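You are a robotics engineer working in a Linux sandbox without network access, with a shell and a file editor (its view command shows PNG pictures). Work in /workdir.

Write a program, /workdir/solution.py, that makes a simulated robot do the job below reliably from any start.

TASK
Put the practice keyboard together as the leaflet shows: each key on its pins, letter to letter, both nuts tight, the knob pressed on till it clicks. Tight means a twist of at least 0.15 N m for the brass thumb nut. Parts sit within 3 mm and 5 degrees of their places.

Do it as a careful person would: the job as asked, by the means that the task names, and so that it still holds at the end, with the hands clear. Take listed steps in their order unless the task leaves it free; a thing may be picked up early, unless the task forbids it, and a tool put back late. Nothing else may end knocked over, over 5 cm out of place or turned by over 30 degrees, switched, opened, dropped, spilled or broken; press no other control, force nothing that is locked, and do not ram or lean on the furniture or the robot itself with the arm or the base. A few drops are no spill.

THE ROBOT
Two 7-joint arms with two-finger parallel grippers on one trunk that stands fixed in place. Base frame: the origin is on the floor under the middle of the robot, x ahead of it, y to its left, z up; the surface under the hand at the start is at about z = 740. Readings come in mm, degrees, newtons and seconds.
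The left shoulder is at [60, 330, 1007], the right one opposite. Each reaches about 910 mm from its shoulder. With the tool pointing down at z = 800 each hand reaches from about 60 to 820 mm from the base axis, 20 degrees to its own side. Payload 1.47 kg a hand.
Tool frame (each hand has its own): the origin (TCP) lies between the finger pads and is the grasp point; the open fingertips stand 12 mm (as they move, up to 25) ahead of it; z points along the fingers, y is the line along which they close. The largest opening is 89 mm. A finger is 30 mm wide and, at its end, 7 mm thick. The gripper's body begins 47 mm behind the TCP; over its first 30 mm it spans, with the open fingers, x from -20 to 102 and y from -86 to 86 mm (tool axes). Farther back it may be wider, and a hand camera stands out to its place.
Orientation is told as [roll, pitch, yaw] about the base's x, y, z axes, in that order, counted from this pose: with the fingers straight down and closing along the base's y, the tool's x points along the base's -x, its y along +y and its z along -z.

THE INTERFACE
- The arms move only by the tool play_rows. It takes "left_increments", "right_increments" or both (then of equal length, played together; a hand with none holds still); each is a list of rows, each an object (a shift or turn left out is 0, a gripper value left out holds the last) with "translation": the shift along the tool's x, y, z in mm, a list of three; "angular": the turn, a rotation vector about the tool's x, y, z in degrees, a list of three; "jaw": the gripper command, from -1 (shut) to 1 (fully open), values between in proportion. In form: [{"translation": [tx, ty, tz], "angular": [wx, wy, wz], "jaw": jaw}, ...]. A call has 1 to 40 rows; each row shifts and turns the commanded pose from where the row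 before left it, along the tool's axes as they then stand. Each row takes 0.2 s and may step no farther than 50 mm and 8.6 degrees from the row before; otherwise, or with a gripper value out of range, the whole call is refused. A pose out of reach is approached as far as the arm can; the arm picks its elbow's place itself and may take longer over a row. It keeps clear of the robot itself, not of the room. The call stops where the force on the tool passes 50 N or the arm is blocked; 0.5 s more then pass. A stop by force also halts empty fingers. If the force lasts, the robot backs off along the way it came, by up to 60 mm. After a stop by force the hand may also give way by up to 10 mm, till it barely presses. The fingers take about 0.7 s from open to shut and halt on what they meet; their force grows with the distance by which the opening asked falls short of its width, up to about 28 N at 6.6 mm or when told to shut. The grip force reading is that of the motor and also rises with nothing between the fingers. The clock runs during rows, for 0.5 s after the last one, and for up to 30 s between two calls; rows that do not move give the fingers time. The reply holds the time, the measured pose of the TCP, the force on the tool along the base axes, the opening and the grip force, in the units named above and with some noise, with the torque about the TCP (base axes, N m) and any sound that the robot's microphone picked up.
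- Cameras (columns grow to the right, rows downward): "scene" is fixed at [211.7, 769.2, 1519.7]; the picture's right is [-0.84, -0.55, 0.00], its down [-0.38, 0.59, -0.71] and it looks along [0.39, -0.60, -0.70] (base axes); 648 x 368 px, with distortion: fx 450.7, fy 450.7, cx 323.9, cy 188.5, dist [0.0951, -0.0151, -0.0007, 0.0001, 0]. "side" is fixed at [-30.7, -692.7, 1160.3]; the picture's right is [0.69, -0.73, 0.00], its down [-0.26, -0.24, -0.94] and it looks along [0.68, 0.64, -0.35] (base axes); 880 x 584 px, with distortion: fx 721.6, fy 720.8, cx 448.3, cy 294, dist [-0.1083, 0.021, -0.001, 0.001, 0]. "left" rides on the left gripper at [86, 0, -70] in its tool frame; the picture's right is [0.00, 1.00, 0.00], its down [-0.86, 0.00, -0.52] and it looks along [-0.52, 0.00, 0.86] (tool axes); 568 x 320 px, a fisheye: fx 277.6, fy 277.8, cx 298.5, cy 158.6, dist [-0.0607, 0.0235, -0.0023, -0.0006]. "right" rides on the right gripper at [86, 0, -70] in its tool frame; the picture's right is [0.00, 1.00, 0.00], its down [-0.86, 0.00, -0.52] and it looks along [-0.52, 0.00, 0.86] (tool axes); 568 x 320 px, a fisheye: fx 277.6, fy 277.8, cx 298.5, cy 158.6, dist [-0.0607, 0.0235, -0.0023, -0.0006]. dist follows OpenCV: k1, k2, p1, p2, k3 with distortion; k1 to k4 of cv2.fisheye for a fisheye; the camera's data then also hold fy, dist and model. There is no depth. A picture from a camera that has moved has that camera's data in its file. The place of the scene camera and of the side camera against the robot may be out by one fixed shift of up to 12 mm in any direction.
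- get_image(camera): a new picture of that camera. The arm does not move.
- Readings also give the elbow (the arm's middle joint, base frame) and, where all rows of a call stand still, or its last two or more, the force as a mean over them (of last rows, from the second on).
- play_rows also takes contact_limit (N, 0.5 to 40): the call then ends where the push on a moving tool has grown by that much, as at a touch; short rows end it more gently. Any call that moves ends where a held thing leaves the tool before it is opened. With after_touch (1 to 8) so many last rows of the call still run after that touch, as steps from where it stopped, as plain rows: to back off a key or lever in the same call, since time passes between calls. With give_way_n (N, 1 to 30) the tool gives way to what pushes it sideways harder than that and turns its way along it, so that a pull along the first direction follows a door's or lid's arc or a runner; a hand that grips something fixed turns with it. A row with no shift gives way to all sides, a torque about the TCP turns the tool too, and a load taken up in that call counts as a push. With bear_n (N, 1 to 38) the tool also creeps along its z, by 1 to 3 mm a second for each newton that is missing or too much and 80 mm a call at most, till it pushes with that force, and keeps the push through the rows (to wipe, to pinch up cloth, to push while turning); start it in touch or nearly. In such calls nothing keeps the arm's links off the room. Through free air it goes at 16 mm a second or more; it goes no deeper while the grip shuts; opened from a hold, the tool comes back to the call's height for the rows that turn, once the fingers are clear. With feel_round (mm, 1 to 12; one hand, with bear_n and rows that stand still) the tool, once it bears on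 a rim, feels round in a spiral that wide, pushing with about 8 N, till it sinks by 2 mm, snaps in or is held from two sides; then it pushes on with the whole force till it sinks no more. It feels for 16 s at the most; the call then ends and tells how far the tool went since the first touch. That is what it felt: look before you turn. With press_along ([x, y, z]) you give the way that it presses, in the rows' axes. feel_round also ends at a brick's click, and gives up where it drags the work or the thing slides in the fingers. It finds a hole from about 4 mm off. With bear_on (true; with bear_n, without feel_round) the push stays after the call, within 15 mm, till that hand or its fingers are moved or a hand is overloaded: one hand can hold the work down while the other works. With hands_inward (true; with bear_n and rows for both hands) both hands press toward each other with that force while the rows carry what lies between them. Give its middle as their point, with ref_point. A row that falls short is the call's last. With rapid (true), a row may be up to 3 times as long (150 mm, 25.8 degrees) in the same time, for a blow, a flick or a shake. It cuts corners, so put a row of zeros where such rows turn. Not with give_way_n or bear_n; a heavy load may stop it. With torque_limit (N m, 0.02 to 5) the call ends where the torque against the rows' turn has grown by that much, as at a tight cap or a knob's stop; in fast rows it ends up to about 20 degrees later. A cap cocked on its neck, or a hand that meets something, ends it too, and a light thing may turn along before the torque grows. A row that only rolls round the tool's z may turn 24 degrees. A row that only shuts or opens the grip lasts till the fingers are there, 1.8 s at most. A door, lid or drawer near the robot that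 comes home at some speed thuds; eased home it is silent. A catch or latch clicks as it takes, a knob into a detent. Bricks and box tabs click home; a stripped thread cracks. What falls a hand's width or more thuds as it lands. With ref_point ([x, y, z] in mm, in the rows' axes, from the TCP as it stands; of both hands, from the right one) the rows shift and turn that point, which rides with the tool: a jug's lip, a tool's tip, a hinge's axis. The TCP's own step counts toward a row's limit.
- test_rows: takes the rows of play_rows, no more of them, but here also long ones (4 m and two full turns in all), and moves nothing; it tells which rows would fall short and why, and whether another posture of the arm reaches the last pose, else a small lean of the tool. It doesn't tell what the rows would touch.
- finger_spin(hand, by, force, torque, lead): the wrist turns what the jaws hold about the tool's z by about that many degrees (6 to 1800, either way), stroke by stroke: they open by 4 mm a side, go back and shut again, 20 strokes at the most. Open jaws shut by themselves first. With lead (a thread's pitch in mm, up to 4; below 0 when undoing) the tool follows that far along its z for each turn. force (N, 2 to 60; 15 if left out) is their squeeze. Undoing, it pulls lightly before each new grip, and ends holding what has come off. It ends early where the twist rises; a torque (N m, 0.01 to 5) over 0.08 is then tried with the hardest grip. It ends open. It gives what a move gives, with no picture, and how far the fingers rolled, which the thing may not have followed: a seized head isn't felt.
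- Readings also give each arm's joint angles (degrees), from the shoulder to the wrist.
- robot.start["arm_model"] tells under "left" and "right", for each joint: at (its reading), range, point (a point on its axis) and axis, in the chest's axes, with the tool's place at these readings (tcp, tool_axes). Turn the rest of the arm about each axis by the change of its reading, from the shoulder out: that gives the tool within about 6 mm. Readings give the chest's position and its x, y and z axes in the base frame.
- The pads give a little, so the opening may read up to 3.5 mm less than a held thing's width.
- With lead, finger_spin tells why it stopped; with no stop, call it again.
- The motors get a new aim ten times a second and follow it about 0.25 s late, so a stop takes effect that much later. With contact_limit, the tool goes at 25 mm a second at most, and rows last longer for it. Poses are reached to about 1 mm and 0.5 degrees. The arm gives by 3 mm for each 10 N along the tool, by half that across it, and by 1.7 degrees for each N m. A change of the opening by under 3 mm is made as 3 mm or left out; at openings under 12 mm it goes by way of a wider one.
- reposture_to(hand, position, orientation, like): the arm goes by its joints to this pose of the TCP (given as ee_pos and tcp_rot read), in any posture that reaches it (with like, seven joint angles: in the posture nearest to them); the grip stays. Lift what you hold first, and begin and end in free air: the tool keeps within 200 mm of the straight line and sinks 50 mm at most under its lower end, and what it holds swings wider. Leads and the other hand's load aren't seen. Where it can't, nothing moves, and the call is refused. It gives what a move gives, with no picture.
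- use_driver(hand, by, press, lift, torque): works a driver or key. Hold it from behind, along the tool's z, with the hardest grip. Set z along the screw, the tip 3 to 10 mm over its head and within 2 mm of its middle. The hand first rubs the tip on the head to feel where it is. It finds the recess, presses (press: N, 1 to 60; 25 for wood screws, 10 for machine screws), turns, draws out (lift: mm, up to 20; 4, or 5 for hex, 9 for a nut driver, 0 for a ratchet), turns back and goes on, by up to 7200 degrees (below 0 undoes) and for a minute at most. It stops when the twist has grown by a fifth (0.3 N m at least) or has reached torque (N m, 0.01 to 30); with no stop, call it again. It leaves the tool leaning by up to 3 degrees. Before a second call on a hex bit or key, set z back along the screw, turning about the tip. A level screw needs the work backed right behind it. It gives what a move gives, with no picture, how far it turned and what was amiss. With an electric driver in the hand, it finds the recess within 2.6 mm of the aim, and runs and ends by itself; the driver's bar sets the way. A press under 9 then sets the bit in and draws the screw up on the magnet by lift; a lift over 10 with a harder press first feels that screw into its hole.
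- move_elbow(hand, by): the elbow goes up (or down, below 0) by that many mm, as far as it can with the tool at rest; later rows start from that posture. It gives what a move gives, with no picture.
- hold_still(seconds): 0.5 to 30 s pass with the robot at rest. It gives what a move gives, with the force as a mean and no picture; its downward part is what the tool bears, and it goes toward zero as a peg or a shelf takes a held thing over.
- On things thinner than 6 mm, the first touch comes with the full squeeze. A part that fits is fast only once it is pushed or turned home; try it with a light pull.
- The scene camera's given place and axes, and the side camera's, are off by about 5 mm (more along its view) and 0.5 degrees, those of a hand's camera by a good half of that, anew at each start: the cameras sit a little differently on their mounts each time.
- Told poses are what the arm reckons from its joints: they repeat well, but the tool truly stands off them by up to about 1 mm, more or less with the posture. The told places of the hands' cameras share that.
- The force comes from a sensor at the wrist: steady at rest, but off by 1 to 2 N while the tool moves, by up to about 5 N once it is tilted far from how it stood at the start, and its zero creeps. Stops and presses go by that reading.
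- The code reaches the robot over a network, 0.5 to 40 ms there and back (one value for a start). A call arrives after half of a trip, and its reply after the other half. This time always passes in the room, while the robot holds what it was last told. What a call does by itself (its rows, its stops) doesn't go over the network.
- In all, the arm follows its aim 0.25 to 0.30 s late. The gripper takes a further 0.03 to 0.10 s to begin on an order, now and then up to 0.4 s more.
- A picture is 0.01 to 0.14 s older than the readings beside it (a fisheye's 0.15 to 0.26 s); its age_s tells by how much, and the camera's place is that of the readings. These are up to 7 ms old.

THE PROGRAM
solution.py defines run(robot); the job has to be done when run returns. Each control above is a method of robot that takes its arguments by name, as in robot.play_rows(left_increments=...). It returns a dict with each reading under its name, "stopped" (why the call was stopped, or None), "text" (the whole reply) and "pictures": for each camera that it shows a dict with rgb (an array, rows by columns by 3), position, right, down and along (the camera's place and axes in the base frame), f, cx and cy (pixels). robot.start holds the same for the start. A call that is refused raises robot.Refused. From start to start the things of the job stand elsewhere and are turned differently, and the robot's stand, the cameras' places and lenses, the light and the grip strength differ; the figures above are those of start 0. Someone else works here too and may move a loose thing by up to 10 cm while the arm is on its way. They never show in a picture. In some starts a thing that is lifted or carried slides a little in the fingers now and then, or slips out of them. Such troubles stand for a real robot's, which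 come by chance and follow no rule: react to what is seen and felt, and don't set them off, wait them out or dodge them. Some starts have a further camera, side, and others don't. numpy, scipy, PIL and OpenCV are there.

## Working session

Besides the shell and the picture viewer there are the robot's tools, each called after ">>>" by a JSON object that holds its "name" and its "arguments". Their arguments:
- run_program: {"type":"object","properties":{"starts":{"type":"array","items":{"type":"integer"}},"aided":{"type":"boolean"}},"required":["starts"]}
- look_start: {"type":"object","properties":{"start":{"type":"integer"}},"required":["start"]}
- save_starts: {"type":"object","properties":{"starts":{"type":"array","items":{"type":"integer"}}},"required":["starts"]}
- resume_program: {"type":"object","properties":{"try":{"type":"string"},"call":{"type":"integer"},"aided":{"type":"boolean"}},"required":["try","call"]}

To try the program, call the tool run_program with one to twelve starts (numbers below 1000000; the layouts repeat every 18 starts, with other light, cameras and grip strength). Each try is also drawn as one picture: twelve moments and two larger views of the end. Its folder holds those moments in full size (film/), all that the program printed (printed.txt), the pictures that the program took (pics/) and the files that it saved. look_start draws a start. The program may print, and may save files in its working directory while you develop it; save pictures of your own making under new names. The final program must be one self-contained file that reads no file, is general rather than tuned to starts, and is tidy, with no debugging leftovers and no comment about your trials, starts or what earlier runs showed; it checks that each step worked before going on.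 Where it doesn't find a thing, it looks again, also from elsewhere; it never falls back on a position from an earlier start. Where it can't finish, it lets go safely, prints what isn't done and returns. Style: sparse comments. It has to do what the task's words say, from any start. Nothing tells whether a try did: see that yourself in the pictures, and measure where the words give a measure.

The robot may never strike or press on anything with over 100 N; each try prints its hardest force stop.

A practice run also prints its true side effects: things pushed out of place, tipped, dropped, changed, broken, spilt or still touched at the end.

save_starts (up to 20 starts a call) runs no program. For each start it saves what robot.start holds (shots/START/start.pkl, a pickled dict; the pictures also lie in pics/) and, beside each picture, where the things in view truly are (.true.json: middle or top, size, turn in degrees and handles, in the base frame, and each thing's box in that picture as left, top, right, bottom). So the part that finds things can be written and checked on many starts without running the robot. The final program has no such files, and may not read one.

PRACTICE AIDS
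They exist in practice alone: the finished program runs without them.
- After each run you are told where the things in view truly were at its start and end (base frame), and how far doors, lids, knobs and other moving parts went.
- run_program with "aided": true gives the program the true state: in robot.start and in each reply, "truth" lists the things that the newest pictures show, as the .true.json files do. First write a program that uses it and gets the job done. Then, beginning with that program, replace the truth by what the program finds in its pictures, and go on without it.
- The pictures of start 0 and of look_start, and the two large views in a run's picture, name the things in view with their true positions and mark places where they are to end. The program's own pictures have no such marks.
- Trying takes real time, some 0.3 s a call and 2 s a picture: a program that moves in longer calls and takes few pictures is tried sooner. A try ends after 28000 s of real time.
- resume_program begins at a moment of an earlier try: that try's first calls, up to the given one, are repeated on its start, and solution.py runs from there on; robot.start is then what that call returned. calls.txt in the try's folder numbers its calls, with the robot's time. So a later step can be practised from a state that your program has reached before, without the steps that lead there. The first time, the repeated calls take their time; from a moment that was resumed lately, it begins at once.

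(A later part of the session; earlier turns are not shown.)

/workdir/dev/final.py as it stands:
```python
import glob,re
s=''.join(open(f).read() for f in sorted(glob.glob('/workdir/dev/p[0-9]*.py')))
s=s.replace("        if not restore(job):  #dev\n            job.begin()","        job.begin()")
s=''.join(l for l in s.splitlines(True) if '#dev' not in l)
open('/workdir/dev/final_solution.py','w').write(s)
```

```bash
cd /workdir/dev; python3 final.py; python3 -m py_compile final_solution.py && echo ok; python3 -m pyflakes final_solution.py; grep -nE 'log\(|dump\(|checkpoint|restore|#dev|open\(|pickle' final_solution.py; awk 'length>120{print FILENAME": "FNR": "length}' final_solution.py; wc final_solution.py; sed -n 1,450p final_solution.py
```

```text
ok
606:    red, green, blue = np.moveaxis(np.log(picture + 20), -1, 0)
611:    warm = np.log(picture[..., 0] + picture[..., 1] + 30)
845:        warmth = np.log((soft[..., 0] + 12) / (soft[..., 2] + 12))
946:    level = np.log(np.asarray(colours, float) + 25)
986:    colours = np.log(view.sample(view.pixels(apply(pose, line))).reshape(2, 7, 3).mean(0) + 8)
1006:    middle, rim = (np.log(view.sample(view.pixels(apply(pose, circle(end, radius)))) @ BRIGHT + 8)
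1130:    return [part for part in guesses if in_the_open(chart, part)]
1140:    return [part for part in guesses if in_the_open(chart, part)]
1143:def in_the_open(chart, part):
  2340  13674 112540 final_solution.py
"""Puts the practice keyboard together: black keys, white keys, top panel, nuts, knob."""
import contextlib
import functools
import itertools
import math

import cv2
import numpy as np
from scipy.spatial import ConvexHull
from scipy.spatial.transform import Rotation

TABLE = 740.0
UP = np.array([0.0, 0.0, 1.0])
DOWN = np.diag([-1.0, 1.0, -1.0])
UPPER_ARM, FOREARM, FOREARM_SKEW, WRIST_LENGTH, WRIST_OFFSET = 297.7, 351.2, 12.75, 246.9, 76.0
FOLDED = 500.0


class Trouble(Exception):
    """A step did not come out as meant."""


# A picture that shows nothing of what was expected may also make a fit fail.
SETBACKS = (Trouble, ValueError, IndexError, cv2.error)


# ---------------------------------------------------------------- poses

def turn(vector):
    return Rotation.from_rotvec(vector, degrees=True).as_matrix()


def turn_of(matrix):
    return Rotation.from_matrix(matrix).as_rotvec(degrees=True)


def frame(position=(0, 0, 0), axes=None):
    pose = np.eye(4)
    pose[:3, 3] = position
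    if axes is not None:
        pose[:3, :3] = axes
    return pose


def flat(x, y, z, yaw):
    return frame((x, y, z), turn([0, 0, yaw]))


def tool(position, yaw, lean=(0, 0)):
    return frame(position, turn([lean[0], lean[1], 0]) @ turn([0, 0, yaw]) @ DOWN)


def split(pose):
    """The yaw and lean that tool() makes this pose from."""
    axis = np.cross(-UP, pose[:3, 2])
    size = np.linalg.norm(axis)
    lean = axis * math.degrees(math.atan2(size, -pose[2, 2])) / max(size, 1e-9)
    level = turn(-lean) @ pose[:3, :3] @ DOWN
    return math.degrees(math.atan2(level[1, 0], level[0, 0])), lean[:2]


def inverse(pose):
    return np.linalg.inv(pose)


def apply(pose, points):
    return np.asarray(points, float) @ pose[:3, :3].T + pose[:3, 3]


def nudged(pose, change):
    return pose @ frame(change[:3], turn(change[3:6]))


def difference(pose, other):
    """The change that nudges one pose into the other."""
    change = inverse(pose) @ other
    return np.r_[change[:3, 3], turn_of(change[:3, :3])]


def within(change, mm, degrees):
    return np.linalg.norm(change[:3]) <= mm and np.linalg.norm(change[3:6]) <= degrees


def shifted(pose, by):
    return frame(by) @ pose


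def raised(pose, by):
    return shifted(pose, (0, 0, by))


def backed(pose, by):
    return pose @ frame((0, 0, -by))


def yaw_of(pose):
    return math.degrees(math.atan2(pose[1, 0], pose[0, 0]))


def wrap(angle):
    return (angle + 180.0) % 360.0 - 180.0


def tip_length(opening):
    return math.sqrt(55.0 ** 2 - ((opening - 17.0) / 2) ** 2) - 29.8


# ---------------------------------------------------------------- cameras

MOUNT = frame((86.0, 0.0, -70.0), turn([0, -31.15, 0]) @ turn([0, 0, 90]))


class View:
    """One picture from a hand's camera, with its lens and the pose it was taken from."""

    def __init__(self, picture, opening, mount, tool_pose):
        self.rgb = np.asarray(picture["rgb"], np.float32)
        self.focal = np.array([picture["f"], picture.get("fy", picture["f"])], float)
        self.centre = np.array([picture["cx"], picture["cy"]], float)
        self.dist = np.r_[picture.get("dist", ()), np.zeros(5)]
        self.fisheye = picture.get("model") == "fisheye"
        axes = np.stack([picture["right"], picture["down"], picture["along"]], 1)
        self.told = frame(picture["position"], Rotation.from_matrix(axes).as_matrix())
        self.pose, self.tool, self.opening, self.masks = nudged(self.told, mount), tool_pose, opening, {}

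    def pixels(self, points, pose=None):
        x, y, z = np.moveaxis(apply(inverse(self.pose if pose is None else pose), points), -1, 0)
        k = self.dist
        if self.fisheye:
            r = np.hypot(x, y) + 1e-9
            t = np.minimum(np.arctan2(r, z), 1.6)
            q = t * t
            scale = t * (1 + q * (k[0] + q * (k[1] + q * (k[2] + q * k[3])))) / r
            u, v = x * scale, y * scale
        else:
            z = np.maximum(z, 1e-3)
            x, y = np.clip(x / z, -1.3, 1.3), np.clip(y / z, -1.3, 1.3)
            q = x * x + y * y
            scale = 1 + q * (k[0] + q * (k[1] + q * k[4]))
            u = x * scale + 2 * k[2] * x * y + k[3] * (q + 2 * x * x)
            v = y * scale + 2 * k[3] * x * y + k[2] * (q + 2 * y * y)
        return np.stack([u, v], -1) * self.focal + self.centre

    def sample(self, pixels, image=None, how=cv2.INTER_LINEAR):
        grid = np.asarray(pixels, np.float32)
        rows = grid.reshape(1, -1, 2) if grid.ndim == 2 else grid
        found = cv2.remap(self.rgb if image is None else image, rows, None, how)
        return found[0] if grid.ndim == 2 else found

    def clear(self, grow=2):
        """Mask of the pixels that show neither the fingers nor the lens's rim."""
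        key = (grow, self.pose.tobytes())
        if key not in self.masks:
            v, u = np.ogrid[:self.rgb.shape[0], :self.rgb.shape[1]]
            mask = (np.hypot(u - self.centre[0], v - self.centre[1]) < 0.98 * self.focal[0]).astype(np.uint8)
            mask[[0, -1]] = mask[:, [0, -1]] = 0
            for side, block in itertools.product((-1, 1), finger_blocks(self.opening)):
                corners = self.pixels(apply(self.tool, block * (1, side, 1)))
                cv2.fillConvexPoly(mask, cv2.convexHull(np.round(corners).astype(np.int32)), 0)
            self.masks[key] = cv2.erode(mask, np.ones((2 * grow + 1,) * 2, np.uint8))
        return self.masks[key]

    def from_above(self, area, z, step):
        """The plane at height z as a picture whose rows run along x and columns along y."""
        x, y = np.mgrid[area[0]:area[1]:step, area[2]:area[3]:step]
        pixels = self.pixels(np.stack([x, y, np.full(x.shape, float(z))], -1))
        return self.sample(pixels), self.sample(pixels, self.clear(4), cv2.INTER_NEAREST) > 0


def box(xs, ys, zs):
    return np.array(list(itertools.product(xs, ys, zs)), float)


def finger_blocks(opening):
    half, tip = opening / 2, tip_length(opening)
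    return [box((-15, 15), (half, half + 7), (tip - 42, tip)),
            box((-10, 10), (half, half + 13), (tip - 42, tip - 18)),
            np.vstack([box((-15, 15), (half - 1, half + 18), (tip - 40,)),
                       box((-15, 15), (half - 10, half + 55), (tip - 75,))])]


# ---------------------------------------------------------------- arms

class Arm:
    def __init__(self, robot, name):
        self.robot, self.name = robot, name
        self.side = 1 if name == "left" else -1
        self.reply = robot.start
        point = robot.start["arm_model"][name]["point"][1]
        self.shoulder = np.array(robot.start["chest position"]) + point
        self.home = tool((320, 340 * self.side, 1090), 28 * self.side)
        self.mount, self.parked, self.clicked, self.balked = np.zeros(6), False, False, []
        self.resync()

    def call(self, control, **arguments):
        try:
            self.reply = getattr(self.robot, control)(**arguments)
        except self.robot.Refused as refusal:
            raise Trouble(f"{control} was refused: {refusal}")
        sounds = self.reply["text"].partition("heard:")[2].partition("\n")[0]
        self.clicked |= "snap" in sounds or "click" in sounds
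        return self.reply["stopped"]

    def read(self, what):
        return np.array(self.reply[f"{self.name}_{what}"], float)

    @property
    def pose(self):
        axes = Rotation.from_euler("xyz", self.read("tcp_rot"), degrees=True).as_matrix()
        return frame(self.read("ee_pos"), axes @ DOWN)

    @property
    def opening(self):
        return float(self.read("gripper_width"))

    @property
    def load(self):
        return np.r_[self.read("ft_force"), self.read("moment")]

    def resync(self):
        self.aim, self.trust = self.pose, 1
        self.wind = self.winding(self.aim, self.read("joint angles")[6] + 180)

    def bearing(self, position):
        return math.degrees(math.atan2(position[1] - self.shoulder[1], position[0] - self.shoulder[0]))

    def winding(self, pose, near=180):
        """The tool's yaw against the arm's bearing; the last joint allows 5 to 355."""
        bearing = np.arctan2(pose[..., 1, 3] - self.shoulder[1], pose[..., 0, 3] - self.shoulder[0])
        yaw = np.arctan2(-pose[..., 0, 1] - pose[..., 1, 0], pose[..., 1, 1] - pose[..., 0, 0])
        return near + wrap(self.side * np.degrees(yaw - bearing) - near)

    def wrist(self, pose):
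        """The way from the shoulder to the wrist at this pose."""
        z = pose[..., :3, 2]
        behind = pose[..., :3, 3] - WRIST_LENGTH * z - self.shoulder
        across = behind - (behind * z).sum(-1, keepdims=True) * z
        return behind - WRIST_OFFSET * across / np.linalg.norm(across, axis=-1, keepdims=True)

    def slack(self, pose):
        """How many mm the arm could still stretch at this pose; it bends no further than to FOLDED."""
        return UPPER_ARM + FOREARM - np.linalg.norm(self.wrist(pose), axis=-1)

    def bend(self, pose):
        """How many degrees the hand is bent down from the forearm; at 0 the wrist flips over."""
        wrist, z = self.wrist(pose), pose[..., :3, 2]
        length, level = np.linalg.norm(wrist, axis=-1), np.linalg.norm(wrist[..., :2], axis=-1)
        slope = np.arccos(np.clip((length ** 2 + FOREARM ** 2 - UPPER_ARM ** 2) / (2 * length * FOREARM), -1, 1))
        slope += math.radians(FOREARM_SKEW) - np.arctan2(wrist[..., 2], level)
        return np.degrees(np.arcsin(-z[..., 2] * np.cos(slope) - (z * wrist)[..., :2].sum(-1) / level * np.sin(slope)))

    def within_reach(self, pose, slack=6):
        """The pose, leant outward or inward as far as the arm needs it."""
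        outward = math.radians(self.bearing(pose[:3, 3]))
        more = turn([math.sin(outward), -math.cos(outward), 0])
        pose = pose.copy()
        for _ in range(60):
            now = self.slack(pose)
            if slack <= now <= FOLDED - 15:
                break
            pose[:3, :3] = (more if now < slack else more.T) @ pose[:3, :3]
        return pose

    def rows(self, poses, step=48.0, angle=8.3):
        rows, last = [], self.aim
        for pose in poses:
            shift = pose[:3, 3] - last[:3, 3]
            spin = turn_of(last[:3, :3].T @ pose[:3, :3])
            count = max(1, math.ceil(np.linalg.norm(shift) / step), math.ceil(np.linalg.norm(spin) / angle))
            for i in range(count):
                axes = last[:3, :3] @ turn(spin * i / count)
                rows.append({"translation": (axes.T @ shift / count).tolist(), "angular": (spin / count).tolist()})
            last = pose
        return rows

    def play(self, rows, **options):
        return self.call("play_rows", **{self.name + "_increments": rows}, **options)

    def follow(self, poses, step=48.0, opening=None):
        """Moves through free air."""
        rows = self.rows(poses, step)
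        if opening is not None:
            rows[0]["jaw"] = jaw_for(opening)
        for first in range(0, len(rows), 40):
            stopped = self.play(rows[first:first + 40])
            if self.hindered():
                self.balk([self.aim] + poses)
            if stopped:
                self.resync()
                raise Trouble(f"the {self.name} arm was stopped: {stopped}")
        self.aim = poses[-1].copy()
        self.wind = self.winding(self.aim, self.read("joint angles")[6] + 180)
        if self.astray():
            self.rest()
            if self.astray():
                self.resync()
                raise Trouble(f"the {self.name} arm fell short")

    def hindered(self):
        return "out of reach" in self.reply["text"] or "leant on" in self.reply["text"]

    def balk(self, poses):
        """Backs away along a path whose end the arm could not get to, and remembers the place."""
        self.resync()
        self.balked.append((poses[-1][:2, 3], 50))
        here = np.argmin([np.linalg.norm(difference(self.aim, pose)) for pose in poses])
        self.play(self.rows(poses[max(here - 1, 0)::-1][:6])[:40])
        self.resync()
        raise Trouble(f"a place was out of the {self.name} arm's reach")

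    def shuns(self, poses):
        return sum(np.linalg.norm(poses[..., :2, 3] - place, axis=-1) < radius for place, radius in self.balked)

    def error(self):
        return difference(self.aim, self.pose)

    def astray(self):
        return not within(self.error(), 6, 2)

    def sweep(self, start, goal, wind):
        """Poses from start to goal that turn the wrist the way it can go; also the final winding."""
        end = self.winding(goal, wind)
        if not -6 <= end <= 366:
            end %= 360
        lean, lean_end = split(start)[1], split(goal)[1]
        shift = goal[:3, 3] - start[:3, 3]
        yaw_change = self.side * (end - wind) + self.bearing(goal[:3, 3]) - self.bearing(start[:3, 3])
        count = math.ceil(max(np.linalg.norm(shift) / 45, (abs(yaw_change) + np.linalg.norm(lean_end - lean)) / 7.3))
        poses = []
        for part in np.r_[0.35, 1:count, count - 0.35] / count if count > 1 else []:
            position = start[:3, 3] + shift * part
            yaw = self.bearing(position) + self.side * (wind + (end - wind) * part)
            poses.append(self.within_reach(tool(position, yaw, lean + (lean_end - lean) * part), 4))
        return poses + [goal], end

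    def path(self, goals):
        poses, last, wind = [], self.aim, self.wind
        for goal in goals:
            more, wind = self.sweep(last, goal, wind)
            poses += more
            last = goal
        return poses

    def move(self, *goals, **options):
        self.follow(self.path(goals), **options)

    def settle(self, goal):
        """Moves to a pose nearby and corrects till the readings agree with it."""
        self.move(goal)
        for _ in range(3):
            error = difference(self.pose, goal)
            if within(error * (1, 1, 0.4, 0.5, 0.5, 1), 0.35, 0.17):
                break
            self.follow([nudged(self.aim, 0.85 * error)])

    def touch(self, goal, limit, step):
        """Goes straight to the goal unless it meets something; tells how many mm were left."""
        start, way = self.aim, goal[:3, 3] - self.aim[:3, 3]
        rows = self.rows([goal], max(step, np.linalg.norm(way) / 39))
        if not self.play(rows, contact_limit=limit):
            if self.hindered():
                self.balk([start, goal])
            self.aim = goal.copy()
            return 0.0
        part = np.clip((self.pose[:3, 3] - start[:3, 3]) @ way / (way @ way), 0, 1)
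        spin = turn_of(start[:3, :3].T @ goal[:3, :3])
        self.aim = frame(start[:3, 3] + part * way, start[:3, :3] @ turn(part * spin))
        return max(0.01, (1 - part) * float(np.linalg.norm(way)))

    def bear(self, rows, force):
        """Plays rows while pushing along the tool."""
        stopped = self.play(rows, bear_n=force)
        self.resync()
        if stopped:
            raise Trouble(f"the {self.name} arm was stopped: {stopped}")

    def unwind(self):
        """Turns the wrist away from its end stop, if it stands near it."""
        angle = self.read("joint angles")[6]
        if abs(angle) > 160:
            away = turn([0, 0, -math.copysign(25, angle) * self.side])
            self.follow([frame(self.aim[:3, 3], away @ self.aim[:3, :3])])

    def flipped(self):
        """Whether the shoulder or wrist has turned over; the told height is then out by some mm."""
        angles = self.read("joint angles")
        return angles[5] < 0 or max(abs(angles[[0, 2, 4]])) > 120 or abs(angles[0] - angles[2]) > 200

    def unflip(self):
        """Takes a flipped arm back to its usual posture, high over the table."""
        if self.flipped():
            position = [460.0, 200.0 * self.side, 1040.0]
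            up = self.within_reach(raised(self.aim, max(0, 960 - self.aim[2, 3])))
            self.play(self.rows([up, frame(position, self.aim[:3, :3])])[:40])
            with contextlib.suppress(Trouble):
                self.call("reposture_to", hand=self.name, position=position, orientation=[0, 0, 90 * self.side],
                          like=[0, 0, 0, 105, 0, 75, -70])
                self.balked = []
            self.resync()
            self.lift_elbow()

    def lift_elbow(self):
        """Brings an elbow that has swung out to a side back up, clear of what stands round the table."""
        line = self.aim[:3, 3] - WRIST_LENGTH * self.aim[:3, 2] - self.shoulder
        line /= np.linalg.norm(line)
        out = self.read("elbow") - self.shoulder
        out -= (out @ line) * line
        top = np.linalg.norm(out) * np.linalg.norm(line[:2])
        if out[2] < 0.87 * top and top - out[2] > 10:
            with contextlib.suppress(Trouble):
                self.call("move_elbow", hand=self.name, by=float(top - out[2]))
            self.resync()

    def grip(self, opening):
        for _ in range(3):
            if not self.play([{"jaw": jaw_for(opening)}]):
                break
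            self.resync()
        return self.opening

    def rest(self):
        """Waits till the arm stands; the commanded pose is the running mean of what the readings then say of it."""
        self.call("hold_still", seconds=0.5)
        if not self.astray():
            self.trust = min(self.trust + 1, 8)
            self.aim = nudged(self.aim, self.error() / self.trust)

    def look(self):
        self.rest()
        picture = self.robot.get_image(camera=self.name)["pictures"][self.name]
        return View(picture, self.opening, self.mount, self.pose)

    def eye_on(self, target, distance, yaw, pitch=0.0, most=270):
        """The tool pose from which the hand's camera looks at a point."""
        for more in range(0, 90, 5):
            pose = frame(target, turn([0, 0, yaw + self.side * more]) @ turn([0, pitch, 0]) @ DOWN @ MOUNT[:3, :3])
            pose = pose @ frame((0, 0, -distance)) @ inverse(MOUNT)
            if 15 < self.winding(pose) < most:
                break
        return self.within_reach(pose)


def jaw_for(opening):
    return float(np.clip(opening / 44.5 - 1, -1, 1))


# ---------------------------------------------------------------- fitting outlines to pictures

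class Outline:
    """Points on a thing's edges, each with the way out of the thing and the colour step across the edge."""
python3.13: No module named pyflakes
```

```bash
cd /workdir/dev; sed -n 450,1010p final_solution.py
```

```text
    """Points on a thing's edges, each with the way out of the thing and the colour step across the edge."""

    def __init__(self):
        self.points, self.tangents, self.outward, self.step = (np.zeros((0, 3)) for _ in range(4))
        self.tags = np.zeros(0, str)

    def add(self, points, tangents, outward, step, tag):
        count = len(points)
        for name, value in (("points", points), ("tangents", tangents), ("outward", outward), ("step", step)):
            setattr(self, name, np.vstack([getattr(self, name), np.broadcast_to(value, (count, 3))]))
        self.tags = np.r_[self.tags, np.broadcast_to(tag, count)]
        return self

    def line(self, a, b, step, tag="", spacing=4.0, outward=None):
        """Seen from above, the thing lies to the left of the way from a to b."""
        a, b = np.array(a, float), np.array(b, float)
        length = np.linalg.norm(b - a)
        along = (b - a) / length
        count = max(1, round(length / spacing))
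        inset = min(1.0, length / 4)
        places = inset + (np.arange(count) + 0.5) / count * (length - 2 * inset)
        outward = np.cross(along, UP) if outward is None else outward
        return self.add(a + places[:, None] * along, along, outward, step, tag)

    def ring(self, centre, radius, step, tag="", count=16):
        angles = np.arange(count) * 2 * np.pi / count
        outward = np.stack([np.cos(angles), np.sin(angles), 0 * angles], 1)
        return self.add(np.array(centre) + radius * outward, np.cross(UP, outward), outward, step, tag)

    def loop(self, corners, z, step, tag="", spacing=4.0):
        for a, b in zip(corners, corners[1:] + corners[:1]):
            if math.dist(a, b) > 1:
                self.line((*a, z), (*b, z), step, tag, spacing)
        return self

    def join(self, other, shift=0.0):
        return self.add(other.points + shift, other.tangents, other.outward, other.step, other.tags)

    def moved(self, pose):
        axes = pose[:3, :3].T
        return Outline().add(apply(pose, self.points), self.tangents @ axes, self.outward @ axes, self.step, self.tags)

    def only(self, keep):
        part = Outline()
        for name in vars(self):
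            setattr(part, name, getattr(self, name)[keep])
        return part


def find_edges(view, camera, pose, outline, reach, clear):
    """Looks across each projected point, up to reach pixels, for the expected colour step."""
    pixels = view.pixels(apply(pose, outline.points), camera)
    along = view.pixels(apply(pose, outline.points + 0.2 * outline.tangents), camera) - pixels
    out = view.pixels(apply(pose, outline.points + 0.2 * outline.outward), camera) - pixels
    along /= np.linalg.norm(along, axis=1, keepdims=True) + 1e-9
    normal = along[:, ::-1] * (1, -1)
    normal *= np.where((normal * out).sum(1) < 0, -1, 1)[:, None]
    offsets = np.arange(-reach - 1.25, reach + 1.26, 0.25)
    grid = pixels[:, None] + offsets[None, :, None] * normal[:, None]
    colour = sum(view.sample(grid + side * along[:, None], how=cv2.INTER_CUBIC) for side in (-0.7, 0, 0.7)) / 3
    level = (colour * outline.step[:, None]).sum(2)
    drop = level[:, :-8] - level[:, 8:]
    offsets = offsets[4:-4]
    peaks = (drop[:, 1:-1] >= drop[:, :-2]) & (drop[:, 1:-1] > drop[:, 2:])
    merit = np.where(peaks, drop[:, 1:-1] * (1 - 0.35 * (offsets[1:-1] / reach) ** 2), 0)
    best = merit.argmax(1) + 1
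    row = np.arange(len(best))
    before, top, after = drop[row, best - 1], drop[row, best], drop[row, best + 1]
    offset = offsets[best] + 0.125 * np.clip((before - after) / np.minimum(before - 2 * top + after, -1e-6), -1, 1)
    found = pixels + offset[:, None] * normal
    seen = view.sample(pixels, clear, cv2.INTER_NEAREST) > 0
    strong = seen & (merit.max(1) > 7) & (view.sample(found, clear, cv2.INTER_NEAREST) > 0)
    return found, normal, strong, seen


class Fit:
    """Adjusts numbers so that outlines fall on edges; layout(numbers) gives (camera, pose) for each shot."""

    def __init__(self, shots, layout, spread, reaches, start=None):
        spread = np.array(spread, float)
        masks = [view.clear() for view, _ in shots]
        x = np.zeros(len(spread)) if start is None else np.array(start, float)

        def misses(numbers):
            return np.concatenate([((view.pixels(apply(pose, outline.points), camera) - found) * normal).sum(1)
                                   for (view, outline), (camera, pose), (found, normal, _, _)
                                   in zip(shots, layout(numbers), edges)])

        for reach in reaches:
            edges = [find_edges(view, camera, pose, outline, reach, mask)
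                     for (view, outline), (camera, pose), mask in zip(shots, layout(x), masks)]
            strong = np.concatenate([edge[2] for edge in edges])
            miss = misses(x)
            slope = np.stack([(misses(x + 0.01 * unit) - miss) / 0.01 for unit in np.eye(len(x))], 1)
            change = np.zeros(len(x))
            for scale in np.geomspace(reach, max(0.3, reach / 7), 6):
                weight = strong / (1 + ((miss + slope @ change) / scale) ** 2) ** 2 / max(0.35, reach / 5) ** 2
                stiffness = slope.T @ (weight[:, None] * slope) + np.diag(spread ** -2.0)
                change = -np.linalg.solve(stiffness, slope.T @ (weight * miss) + x / spread ** 2)
            x = x + change
        self.x = x
        self.miss = misses(x)
        self.seen = np.concatenate([edge[3] for edge in edges])
        self.strong, self.good = strong, strong & (np.abs(self.miss) < 0.8)
        self.tags = np.concatenate([outline.tags for _, outline in shots])
        self.doubt = np.sqrt(np.diag(np.linalg.inv(stiffness)))

    def share(self, *tags):
        chosen = self.seen & (np.isin(self.tags, tags) if tags else True)
        return self.good[chosen].sum() / max(chosen.sum(), 1)

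    def count(self, *tags):
        return int((self.good & (np.isin(self.tags, tags) if tags else True)).sum())


def fit_pose(views, outline, pose, spread, reaches):
    """The pose of a thing; spread tells how far each of its six numbers may be out."""
    fit = Fit([(view, outline) for view in views], lambda x: [(view.pose, nudged(pose, x)) for view in views],
              spread, reaches)
    fit.pose = nudged(pose, fit.x)
    return fit


# ---------------------------------------------------------------- the keyboard's base
# Its frame: x from the low keys to the high ones, y toward the back, z up from the table.

PITCH, LOW_C_X = 23.5, -60.0
DOT_Y, WHITE_PIN_Y, BLACK_PIN_Y, REAR_PIN_Y = -83.0, -52.0, -10.0, 64.0
FLOOR_Z, FELT_Z, SEAT_Z, PIN_Z, DECK_Z = 20.0, 21.4, 22.0, 34.0, 39.5
BASE_X, BASE_Y, WELL_X, WELL_Y = (-149.7, 147.3), (-93.0, 89.0), (-72.5, 117.0), (-76.0, 77.0)
NOTES = ("low C", "D", "E", "F", "G", "A", "B", "high C")
DOT_COLOURS = ((205, 40, 35), (235, 135, 40), (225, 205, 50), (50, 165, 70), (50, 175, 220), (150, 105, 215),
               (235, 150, 200), (205, 40, 35))
BRIGHT = np.array([0.3, 0.59, 0.11])
REDDER = np.array([0.7, 0.0, -0.7])


def base_outline():
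    outline = Outline()
    for i in range(8):
        outline.ring((LOW_C_X + i * PITCH, DOT_Y, FLOOR_Z), 7.1, (0.65, 0.5, -0.2), "dot")
    for i in range(7):
        y = -66.45 + 6.48 * i
        outline.line((-137, y - 1.5, DECK_Z), (-88, y - 1.5, DECK_Z), -BRIGHT, "slot", 10)
        outline.line((-88, y + 1.5, DECK_Z), (-137, y + 1.5, DECK_Z), -BRIGHT, "slot", 10)
    for y in (WHITE_PIN_Y, BLACK_PIN_Y, REAR_PIN_Y):
        outline.line((-50, y - 8.15, FELT_Z), (100, y - 8.15, FELT_Z), REDDER, "felt", 8)
    for y in (WHITE_PIN_Y, BLACK_PIN_Y):
        outline.line((100, y + 8.15, FELT_Z), (-50, y + 8.15, FELT_Z), REDDER, "felt", 8)
    return outline


def spot_base(view):
    """A rough pose of the base from its row of coloured dots, or None."""
    area, step = (330, 800, -400, 500), 1.5
    picture, seen = view.from_above(area, TABLE + FLOOR_Z, step)
    red, green, blue = np.moveaxis(np.log(picture + 20), -1, 0)
    rim = np.zeros((17, 17), np.float32)
    cv2.circle(rim, (8, 8), 7, 1)
    around = lambda image: cv2.filter2D(image, -1, rim / rim.sum())
    inside = lambda image: cv2.GaussianBlur(image, (0, 0), 2)
    warm = np.log(picture[..., 0] + picture[..., 1] + 30)
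    dot = np.clip(inside(warm) - around(warm), -0.3, 0.6) * np.clip(around(blue - red) * 3, 0, 1) * seen
    tint = np.clip(inside(blue - green), -0.5, 0.5) * np.clip(dot, 0, None)
    best = (2.2, None)
    for yaw in np.arange(-135, -44.9, 1.5):
        along = turn([0, 0, yaw])[:2, 0] * PITCH / step
        total = 0
        for i, sign in enumerate((0, -1, -1, -1, 0, 1, 1, 0)):
            rows, columns = (i - 3.5) * along
            move = np.float32([[1, 0, -columns], [0, 1, -rows]])
            total = total + cv2.warpAffine((dot + sign * tint).astype(np.float32), move, dot.shape[::-1])
        row, column = np.unravel_index(total.argmax(), total.shape)
        if total[row, column] > best[0]:
            middle = flat(area[0] + row * step, area[2] + column * step, TABLE, yaw)
            best = (total[row, column], middle @ frame((-LOW_C_X - 3.5 * PITCH, -DOT_Y, 0)))
    return best[1]


def locate_base(view):
    """The base as one picture shows it, whether or not that camera is calibrated."""
    pose = spot_base(view)
    if pose is None:
        return None
    outline = base_outline()
    pose = fit_pose([view], outline.only(outline.tags != "slot"), pose, (6, 6, 6, 0.3, 0.3, 2), (5, 4, 3, 2)).pose
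    fit = fit_pose([view], outline, pose, (3, 3, 3, 0.3, 0.3, 1), (2, 1.5, 1.5))
    return fit if fit.count("dot") > 60 and fit.share() > 0.55 else None


def calibrate(views, fits):
    """A hand camera's offset on its mount and the base's pose, from views of the base at several yaws."""
    first = fits[0].pose
    base = flat(first[0, 3], first[1, 3], TABLE, yaw_of(first))
    place = lambda x: base @ flat(x[6], x[7], x[8], x[9])
    marks = box((-60, 105), (-83, 64), (20,))
    spread = np.array([4, 4, 5, 0.4, 0.4, 0.4, 20, 20, 0.3, 5])

    def apart(x):
        gaps = [apply(inverse(nudged(view.told, x)) @ place(x), marks) - apply(inverse(view.pose) @ fit.pose, marks)
                for view, fit in zip(views, fits)]
        return np.r_[np.ravel(gaps) / 0.5, x / spread]

    x = np.zeros(10)
    for _ in range(3):
        miss = apart(x)
        slope = np.stack([(apart(x + 0.01 * unit) - miss) / 0.01 for unit in np.eye(10)], 1)
        x = x - np.linalg.lstsq(slope, miss, rcond=None)[0]
    wobble = np.tile([0.1, 0.1, 0.15], len(views))
    layout = lambda x: [(shifted(nudged(view.told, x), x[10 + 3 * i:13 + 3 * i]), place(x))
                        for i, view in enumerate(views)]
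    fit = Fit([(view, base_outline()) for view in views], layout, np.r_[spread, wobble], (2, 1.5, 1.5),
              np.r_[x, 0 * wobble])
    fit.mount, fit.pose = fit.x[:6], place(fit.x)
    return fit


# ---------------------------------------------------------------- the loose parts
# A key's frame has the base's y, so that it only moves along x and z to its seat.

def slab(xs, ys, zs, top_xs=None, top_ys=None):
    ring = lambda x, y, z: np.array([(x[0], y[0], z), (x[1], y[0], z), (x[1], y[1], z), (x[0], y[1], z)], float)
    return ring(xs, ys, zs[0]), ring(top_xs or xs, top_ys or ys, zs[1])


def drum(radii, zs):
    angles = np.arange(24) * np.pi / 12
    return tuple(np.stack([r * np.cos(angles), r * np.sin(angles), 0 * angles + z], 1) for r, z in zip(radii, zs))


class Shape:
    """A part as convex pieces, with the colour step at its rim and the marks on its top."""

    def __init__(self, name, pieces, step=None, marks=None):
        self.name, self.pieces, self.marks, self.step = name, pieces, marks or Outline(), step
        self.upright, self.angle, self.roll = self, 0, np.eye(4)
        self.corners = np.vstack([np.vstack(piece) for piece in pieces])
        self.low, self.high = self.corners.min(0), self.corners.max(0)
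        self.middle = (self.low + self.high) / 2
        self.faces = [np.unique(ConvexHull(np.vstack(piece)).equations.round(6), axis=0) for piece in pieces]
        self.edges = Outline()
        for lower, upper in pieces:
            for a, b in [*zip(lower, np.roll(lower, 1, 0)), *zip(upper, np.roll(upper, 1, 0)), *zip(lower, upper)]:
                spacing = 1.5 if 8 < math.dist(a[:2], b[:2]) < 15 else 3.5
                self.edges.line(a, b, BRIGHT if step is None else step, "rim", spacing, outward=UP)

    def blocks(self, eye, points, before=np.inf):
        """Which sight lines from the eye through the points meet the part."""
        hit = np.zeros(len(points), bool)
        for faces in self.faces:
            closing = (points - eye) @ faces[:, :3].T
            when = -(faces[:, :3] @ eye + faces[:, 3]) / np.where(np.abs(closing) < 1e-9, 1e-9, closing)
            enter = np.where(closing < 0, when, 0).max(1)
            hit |= (enter < np.where(closing >= 0, when, np.inf).min(1)) & (enter < before)
        return hit

    def outline(self, view, pose):
        eye = apply(inverse(pose), view.pose[:3, 3])
        points = self.edges.points
        side = np.cross(self.edges.tangents, points - eye)
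        side /= np.linalg.norm(side, axis=1, keepdims=True) + 1e-9
        plus, minus = self.blocks(eye, points + 0.05 * side), self.blocks(eye, points - 0.05 * side)
        shown = (plus != minus) & (self.step is not None)
        rim = self.edges.only(shown)
        rim.outward = np.where(plus[:, None], -side, side)[shown]
        return rim.join(self.marks.only(~self.blocks(eye, self.marks.points, 0.995)))


KEY_FRONT, KEY_NOTCH, KEY_REAR, KEY_TOP, KEY_DOT_Y = -74.0, -26.0, 76.0, 16.0, -57.5
SLOT_EDGES = LOW_C_X - PITCH / 2 + np.r_[np.arange(5) * 3 * PITCH / 5, (3 + np.arange(8) * 4 / 7) * PITCH, 8 * PITCH]
SLOT_X = (SLOT_EDGES[:-1] + SLOT_EDGES[1:]) / 2
WHITE_SLOTS, BLACK_SLOTS = (0, 2, 4, 5, 7, 9, 11, 12), (1, 3, 6, 8, 10)


def white_key(index):
    slot, centre = WHITE_SLOTS[index], LOW_C_X + index * PITCH
    tail = (SLOT_EDGES[slot] - centre + 0.5, SLOT_EDGES[slot + 1] - centre - 0.5)
    tint = np.array(DOT_COLOURS[index]) - 235.0
    marks = Outline().ring((0, KEY_DOT_Y, KEY_TOP), 8.6, tint / np.abs(tint).sum(), "dot", 24)
    marks.ring((SLOT_X[slot] - centre, REAR_PIN_Y, KEY_TOP), 2.5, -BRIGHT, "hole", 8)
    right = [(11.25, KEY_FRONT), (11.25, KEY_NOTCH), (tail[1], KEY_NOTCH), (tail[1], KEY_REAR)]
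    left = [(tail[0], KEY_REAR), (tail[0], KEY_NOTCH), (-11.25, KEY_NOTCH), (-11.25, KEY_FRONT)]
    marks.loop(right + left, KEY_TOP, (0.1, 0.3, 0.6), "rim", 3.0)
    return Shape(NOTES[index], [slab((-11.25, 11.25), (KEY_FRONT, KEY_NOTCH), (0, KEY_TOP)),
                                slab(tail, (KEY_NOTCH - 1, KEY_REAR), (0, KEY_TOP))], marks=marks)


def panel_marks():
    marks = Outline().loop([(-110, -4), (110, -4), (110, 4), (-110, 4)], 12, (0.6, 0.4, 0), "stripe")
    for x in (-136, 136):
        marks.ring((x, 0, 12), 3.3, (0, -0.4, -0.6), "hole", 10)
    return marks


def black_marks():
    marks = Outline().ring((0, REAR_PIN_Y, KEY_TOP), 2.5, -BRIGHT, "hole", 12)
    return marks.line((-5, -20.5, 27), (5, -20.5, 27), -REDDER, "end", 1.2).line(
        (5.5, 75.6, KEY_TOP), (-5.5, 75.6, KEY_TOP), -REDDER, "end", 1.2)


WHITE_KEYS = [white_key(index) for index in range(8)]
BLACK_KEY = Shape("black key", [slab((-5.75, 5.75), (-24.5, 75.6), (0, KEY_TOP)),
                                slab((-5.75, 5.75), (-24.5, 37.5), (KEY_TOP, 27), (-5, 5), (-20.5, 37.5))],
                  (-0.5, -0.3, -0.3), black_marks())
PANEL = Shape("top panel", [slab((-150, 150), (-25, 25), (0, 12))], -REDDER, panel_marks())
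GOLD_RIM, GOLD_TOP = (0.4, 0.3, -1.0), (0.4, 0.6, -0.7)
NUT = Shape("nut", [drum((10.9, 11.85), (2.4, 11.5)), drum((11.85, 10.15), (11.5, 16))], GOLD_RIM,
            Outline().ring((0, 0, 16), 10.15, GOLD_TOP, "top", 24))
KNOB = Shape("knob", [drum((11.1, 11.8), (0.8, 10.6)), drum((11.8, 10.6), (10.6, 18))], GOLD_RIM,
             Outline().ring((0, 0, 18), 10.6, GOLD_TOP, "top", 24))


def is_round(shape):
    return shape.upright in (NUT, KNOB)


def spins(shape):
    return is_round(shape) and shape.angle != 90


def tumbled(shape, angle):
    """A part as it comes to rest when rolled over by about this angle."""
    marks, axes = shape.marks.only(shape.marks.tags == "dot"), turn([0, angle, 0])
    pieces = {KNOB: [drum((11.9, 10.6), (0.5, 17.3))],
              NUT: NUT.pieces + [drum((8.7, 8.7), (0, 2.4))]}.get(shape, shape.pieces)
    corners = np.vstack([ring for piece in pieces for ring in piece])
    if shape in WHITE_KEYS:
        for x, y in ((0, WHITE_PIN_Y), (shape.pieces[1][0][:, 0].mean(), REAR_PIN_Y)):
            marks.ring((x, y, 0), 2.5, -BRIGHT, "hole", 8)
    if is_round(shape):
        marks.ring((0, 0, 0.4), 3.3, -BRIGHT, "hole", 12)
    else:
        faces = ConvexHull(corners @ axes.T).equations
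        face = max(faces[faces[:, 2] < -0.98], key=lambda face: face @ np.r_[axes @ shape.middle, 1])
        axes = turn(np.degrees(np.cross(face[:3], -UP))) @ axes
    roll = frame((-axes[0] @ shape.middle, 0, -(corners @ axes[2]).min()), axes)
    rolled = Shape(shape.name, [tuple(apply(roll, ring) for ring in piece) for piece in pieces],
                   -REDDER if shape.step is None else shape.step, marks.moved(roll))
    rolled.upright, rolled.angle, rolled.roll = shape, angle, roll
    return rolled


TUMBLED = {shape: [tumbled(shape, angle) for angle in ((90, 180) if is_round(shape) else (90, 180, -90))]
           for shape in (*WHITE_KEYS, BLACK_KEY, NUT, KNOB)}


class Part:
    def __init__(self, shape, pose, merit=1.0):
        self.shape, self.pose, self.merit = shape, pose, merit

    @property
    def centre(self):
        return apply(self.pose, self.shape.middle)

    def hides(self, view, points):
        local = inverse(self.pose)
        return self.shape.blocks(apply(local, view.pose[:3, 3]), apply(local, points), 0.99)

    def distance(self, points):
        """How far points lie beside the part, seen from above."""
        corners = apply(self.pose, self.shape.corners)[:, :2].astype(np.float32)
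        middle, size, angle = cv2.minAreaRect(corners)
        local = (np.asarray(points)[..., :2] - middle) @ turn([0, 0, angle])[:2, :2]
        return np.linalg.norm(np.maximum(np.abs(local) - np.array(size) / 2, 0), axis=-1)


def fit_shape(views, shape, pose, spread, reaches):
    """Like fit_pose, but turning about the part's middle and with its rim as each view sees it."""
    middle = frame(shape.middle)
    place = lambda x: nudged(pose @ middle, x) @ inverse(middle)
    spread = np.r_[spread, [0.5] * 2 * (len(views) - 1)]
    layout = lambda x: [(shifted(view.pose, (*x[4 + 2 * i:6 + 2 * i], 0)) if i else view.pose, place(x))
                        for i, view in enumerate(views)]
    fit = None
    for stage in reaches:
        now = pose if fit is None else place(fit.x)
        fit = Fit([(view, shape.outline(view, now)) for view in views], layout, spread, stage, fit and fit.x)
    fit.pose = place(fit.x)
    return fit


# ---------------------------------------------------------------- finding parts on the table

PALE, DARK, GOLD, BLUE = range(4)
UNSEEN = 9.0


def ramp(values, low, high):
    return np.clip((values - low) / (high - low), 0, 1)


def classify(view):
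    """For each pixel, how pale, dark, golden, blue or wooden it is, judged against the table top."""
    if not hasattr(view, "classes"):
        soft = cv2.GaussianBlur(view.rgb, (0, 0), 0.8)
        warmth = np.log((soft[..., 0] + 12) / (soft[..., 2] + 12))
        light = (soft @ BRIGHT).astype(np.float32)
        likely = ((view.clear(6) > 0) & (warmth > 0.2) & (warmth < 1.1)
                  & (soft[..., 1] > 0.65 * soft[..., 0]) & (light > 60))
        usual = np.median(warmth[likely]) if likely.sum() > 2000 else 0.55
        weight = (likely & (np.abs(warmth - usual) < 0.25)).astype(np.float32) + 1e-5
        spread = lambda image: cv2.blur(cv2.blur(image, (31, 31)), (31, 31))
        shine = light / np.maximum(spread(light * weight) / spread(weight), 50)
        grey = ramp(warmth, 0.7 * usual, 0.35 * usual)
        blue = ramp(warmth, -0.35, -0.6) * ramp(soft[..., 2] - soft[..., 0], 12, 22)
        dark = np.maximum(ramp(shine, 0.55, 0.4), grey * ramp(shine, 0.75, 0.6)) * (1 - blue)
        gold = ramp(warmth, usual + 0.35, usual + 0.7) * (1 - dark) * (soft[..., 1] > 0.55 * soft[..., 0])
        pale = grey * ramp(shine, 0.65, 0.85) * (1 - blue)
        wood = np.clip(1 - pale - dark - gold - blue, 0, 1) * (soft[..., 1] > 0.6 * soft[..., 0])
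        view.classes = np.dstack([pale, dark, gold, blue]).astype(np.float32), wood.astype(np.float32)
        view.cold = ramp(warmth, 0.8 * usual, 0.4 * usual).astype(np.float32)
        view.warm = ramp(warmth, usual + 0.15, usual + 0.45) * (soft[..., 1] > 0.55 * soft[..., 0])
    return view.classes


def sharpness(view, points):
    """How well a view shows the table at these points."""
    ray = view.pose[:3, 3] - points
    distance = np.linalg.norm(ray, axis=-1)
    return (view.focal[0] / distance) ** 2 * np.maximum(ray[..., 2] / distance, 0) ** 3


class Chart:
    """What several views together show on the table, seen from above."""
    corner, step, size = np.array([160.0, -620.0]), 2.0, (440, 730)

    def __init__(self, views):
        x, y = np.mgrid[:self.size[0], :self.size[1]] * self.step + self.corner[:, None, None]
        self.points = points = np.stack([x, y, np.full(x.shape, TABLE + 14)], -1)
        total, self.cover, self.bare = 0, 0, False
        for view in views:
            pixels, ground, clear = view.pixels(points), view.pixels(points - 14 * UP), view.clear(4)
            sharp = sharpness(view, points).astype(np.float32)
            weight = sharp * view.sample(pixels, clear, cv2.INTER_NEAREST)
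            kinds, wood = classify(view)
            total = total + weight[..., None] * view.sample(pixels, kinds)
            self.cover = self.cover + weight
            self.bare = self.bare | (view.sample(ground, wood * clear) > 0.6) & (sharp > 0.01)
        self.classes = total / (self.cover[..., None] + 1e-3)

    def clear_off(self, parts):
        for part in parts:
            covered = part.distance(self.points) < 3
            self.classes[covered], self.bare = 0, self.bare | covered

    @classmethod
    def cells(cls, points):
        return (np.asarray(points)[..., :2] - cls.corner) / cls.step

    @classmethod
    def index(cls, points):
        cells = np.round(cls.cells(points)).astype(np.int32)
        return tuple(np.clip(cells[..., i], 0, cls.size[i] - 1) for i in (0, 1))

    def bars(self, kind, length, width, rim, least):
        """Places where a bar of this kind stands out from what lies round it: (score, x, y, direction)."""
        image = np.ascontiguousarray(self.classes[..., kind])
        half = int((length / 2 + rim) / self.step) + 2
        row, column = np.mgrid[-half:half + 1, -half:half + 1] * self.step
        best, heading = np.full(image.shape, -1.0, np.float32), np.zeros(image.shape)
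        for angle in np.arange(0, 180, 450 / length) if length > width else [0]:
            c, s = math.cos(math.radians(angle)), math.sin(math.radians(angle))
            along, across = np.abs(row * c + column * s), np.abs(column * c - row * s)
            inside = ramp(along - length / 2, 1, -1) * ramp(across - width / 2, 1, -1)
            beside = (along < length / 2) * (np.abs(across - width / 2 - rim) < 3)
            beyond = (across < width / 2) * (np.abs(along - length / 2 - rim / 2) < 3)
            kernel = inside / inside.sum() - 0.7 * beside / beside.sum() - 0.3 * beyond / beyond.sum()
            score = cv2.filter2D(image, -1, kernel.astype(np.float32), borderType=cv2.BORDER_CONSTANT)
            heading[score > best] = angle
            best = np.maximum(best, score)
        on_table = cv2.blur(self.bare.astype(np.float32), (half + 15,) * 2) > 0.25
        rows, columns = np.nonzero(on_table & (best > least) & (best >= cv2.dilate(best, np.ones((11, 11), np.uint8))))
        places = self.corner + self.step * np.stack([rows, columns], 1)
        return sorted(zip(best[rows, columns], *places.T, heading[rows, columns]), reverse=True)


def best_views(views, pose, shape, count=3, least=0.02):
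    """The views that show most of a part most sharply."""
    points = apply(pose, shape.edges.points[::5])
    merits = []
    for view in views:
        shown = view.sample(view.pixels(points), view.clear(), cv2.INTER_NEAREST).mean()
        merits.append(shown ** 2 * sharpness(view, points).mean() * (shown > 0.4))
    return [views[i] for i in np.argsort(merits)[::-1][:count] if merits[i] > max(least, 0.12 * max(merits))]


def circle(centre, radius, count=16):
    return Outline().ring(centre, radius, BRIGHT, count=count).points


def carry(poses, points):
    """The points as each of a stack of poses carries them."""
    return np.einsum("nij,pj->npi", poses[:, :3, :3], points) + poses[:, None, :3, 3]


def hue_of(colours):
    level = np.log(np.asarray(colours, float) + 25)
    return level - level.mean(-1, keepdims=True)


def dot_gaps(views, poses):
    """For a white key at each pose: how far the colour where its dot would be lies from each note's."""
    spots = np.vstack([circle((0, KEY_DOT_Y, KEY_TOP), 6.3, 12), circle((0, -39, KEY_TOP), 6, 6)])
    hues, gaps = hue_of(DOT_COLOURS), np.full((len(poses), 8), np.nan)
    for view in views:
        pixels = view.pixels(carry(poses, spots))
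        shown = (view.sample(pixels, view.clear(), cv2.INTER_NEAREST) > 0).mean(1) > 0.9
        shown &= sharpness(view, carry(poses, spots[:1])[:, 0]) > 0.06
        seen = hue_of(view.sample(pixels))
        white = seen[:, 12:].mean(1, keepdims=True)
        seen = seen[:, :12] - white
        strength = np.clip(seen.mean(1) @ hues.T / (hues ** 2).sum(1), 0.4, 1.4)
        apart = np.linalg.norm(seen[:, :, None] - strength[:, None, :, None] * hues, axis=-1).mean(1)
        tinted = np.maximum(np.linalg.norm(white, axis=-1) - 0.15, 0)
        gap = apart / (strength * np.linalg.norm(hues, axis=1)) + 2 * tinted
        gaps = np.fmin(gaps, np.where(shown[:, None], gap, np.nan))
    return np.nan_to_num(gaps, nan=UNSEEN)


def trace_base(view, base, keys):
    """A rough pose of a base that may have been pushed, from the colours of its dots and those of so many keys."""
    dots = [(i, DOT_Y, FLOOR_Z, 5) for i in range(8)] + 2 * [(i, KEY_DOT_Y, SEAT_Z + KEY_TOP, 6.3) for i in range(keys)]
    spots = np.vstack([circle((LOW_C_X + i * PITCH, y, z), radius, 6) for i, y, z, radius in dots])
    hues = hue_of([DOT_COLOURS[dot[0]] for dot in dots]).repeat(6, 0)
    shifts, found = box(range(-60, 61, 2), range(-60, 61, 2), (0,)), []
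    for pose in [base @ flat(0, 0, 0, yaw) for yaw in np.arange(-24, 25, 1.5)]:
        seen = hue_of(view.sample(view.pixels(apply(pose, spots) + shifts[:, None])))
        along = (seen * hues).sum(-1) / np.linalg.norm(hues, axis=-1)
        merits = ramp(along / (np.linalg.norm(seen, axis=-1) + 0.1), 0.4, 0.9).sum(1)
        found.append(Part(BASE, shifted(pose, shifts[merits.argmax()]), merits.max()))
    return max(found, key=merit_of).pose


def hole_contrast(view, pose):
    """How much darker or warmer than its top a black key is where its hole should be."""
    line = box((-0.7, 0.7), REAR_PIN_Y + np.array([-1.5, 0, 1.5, -8, -6.5, 6.5, 8]), (KEY_TOP,))
    colours = np.log(view.sample(view.pixels(apply(pose, line))).reshape(2, 7, 3).mean(0) + 8)
    gaps = np.array([colours[around].mean(0) - colours[:3] for around in ([3, 4], [5, 6])])
    return np.maximum((gaps @ BRIGHT).min(0), (gaps @ -REDDER).min(0)).max()


def cold_top(view, pose):
    """How much colder in colour the top of a black key is than what shows beside and beyond it."""
    classify(view)
    cold = lambda points: view.sample(view.pixels(apply(pose, points)), view.cold).mean()
    top = np.vstack([box((-3.5, 0, 3.5), np.linspace(-17, 35, 8), (27,)), box((-4, 4), (52, 58, 70), (KEY_TOP,))])
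    ends = lambda out: np.vstack([box((-3, 0, 3), (-20.5 - out,), (27,)), box((-3, 0, 3), (75.6 + out,), (KEY_TOP,))])
    return (cold(top) - min(cold(top + (side, 0, 0)) for side in (-12, 12)) + cold(ends(-1.8)) - cold(ends(1.8))) / 2


def face_doubt(view, pose, shape):
    """How far the end of a nut or knob that a view shows belies its pose: the lower one has a hole, the upper none."""
    pose, shape = pose @ shape.roll, shape.upright
    eye = apply(inverse(pose), view.pose[:3, 3]) - shape.middle
    facing = eye[2] / np.linalg.norm(eye)
    end = (0, 0, shape.high[2] if facing > 0 else 0.4)
    middle, rim = (np.log(view.sample(view.pixels(apply(pose, circle(end, radius)))) @ BRIGHT + 8)
                   for radius in (1.5, 6))
    hole = ramp(np.percentile(rim, 35) - middle.mean(), 0.08, 0.25)
    return ramp(abs(facing), 0.15, 0.3) * (hole if facing > 0 else 1 - hole)
```

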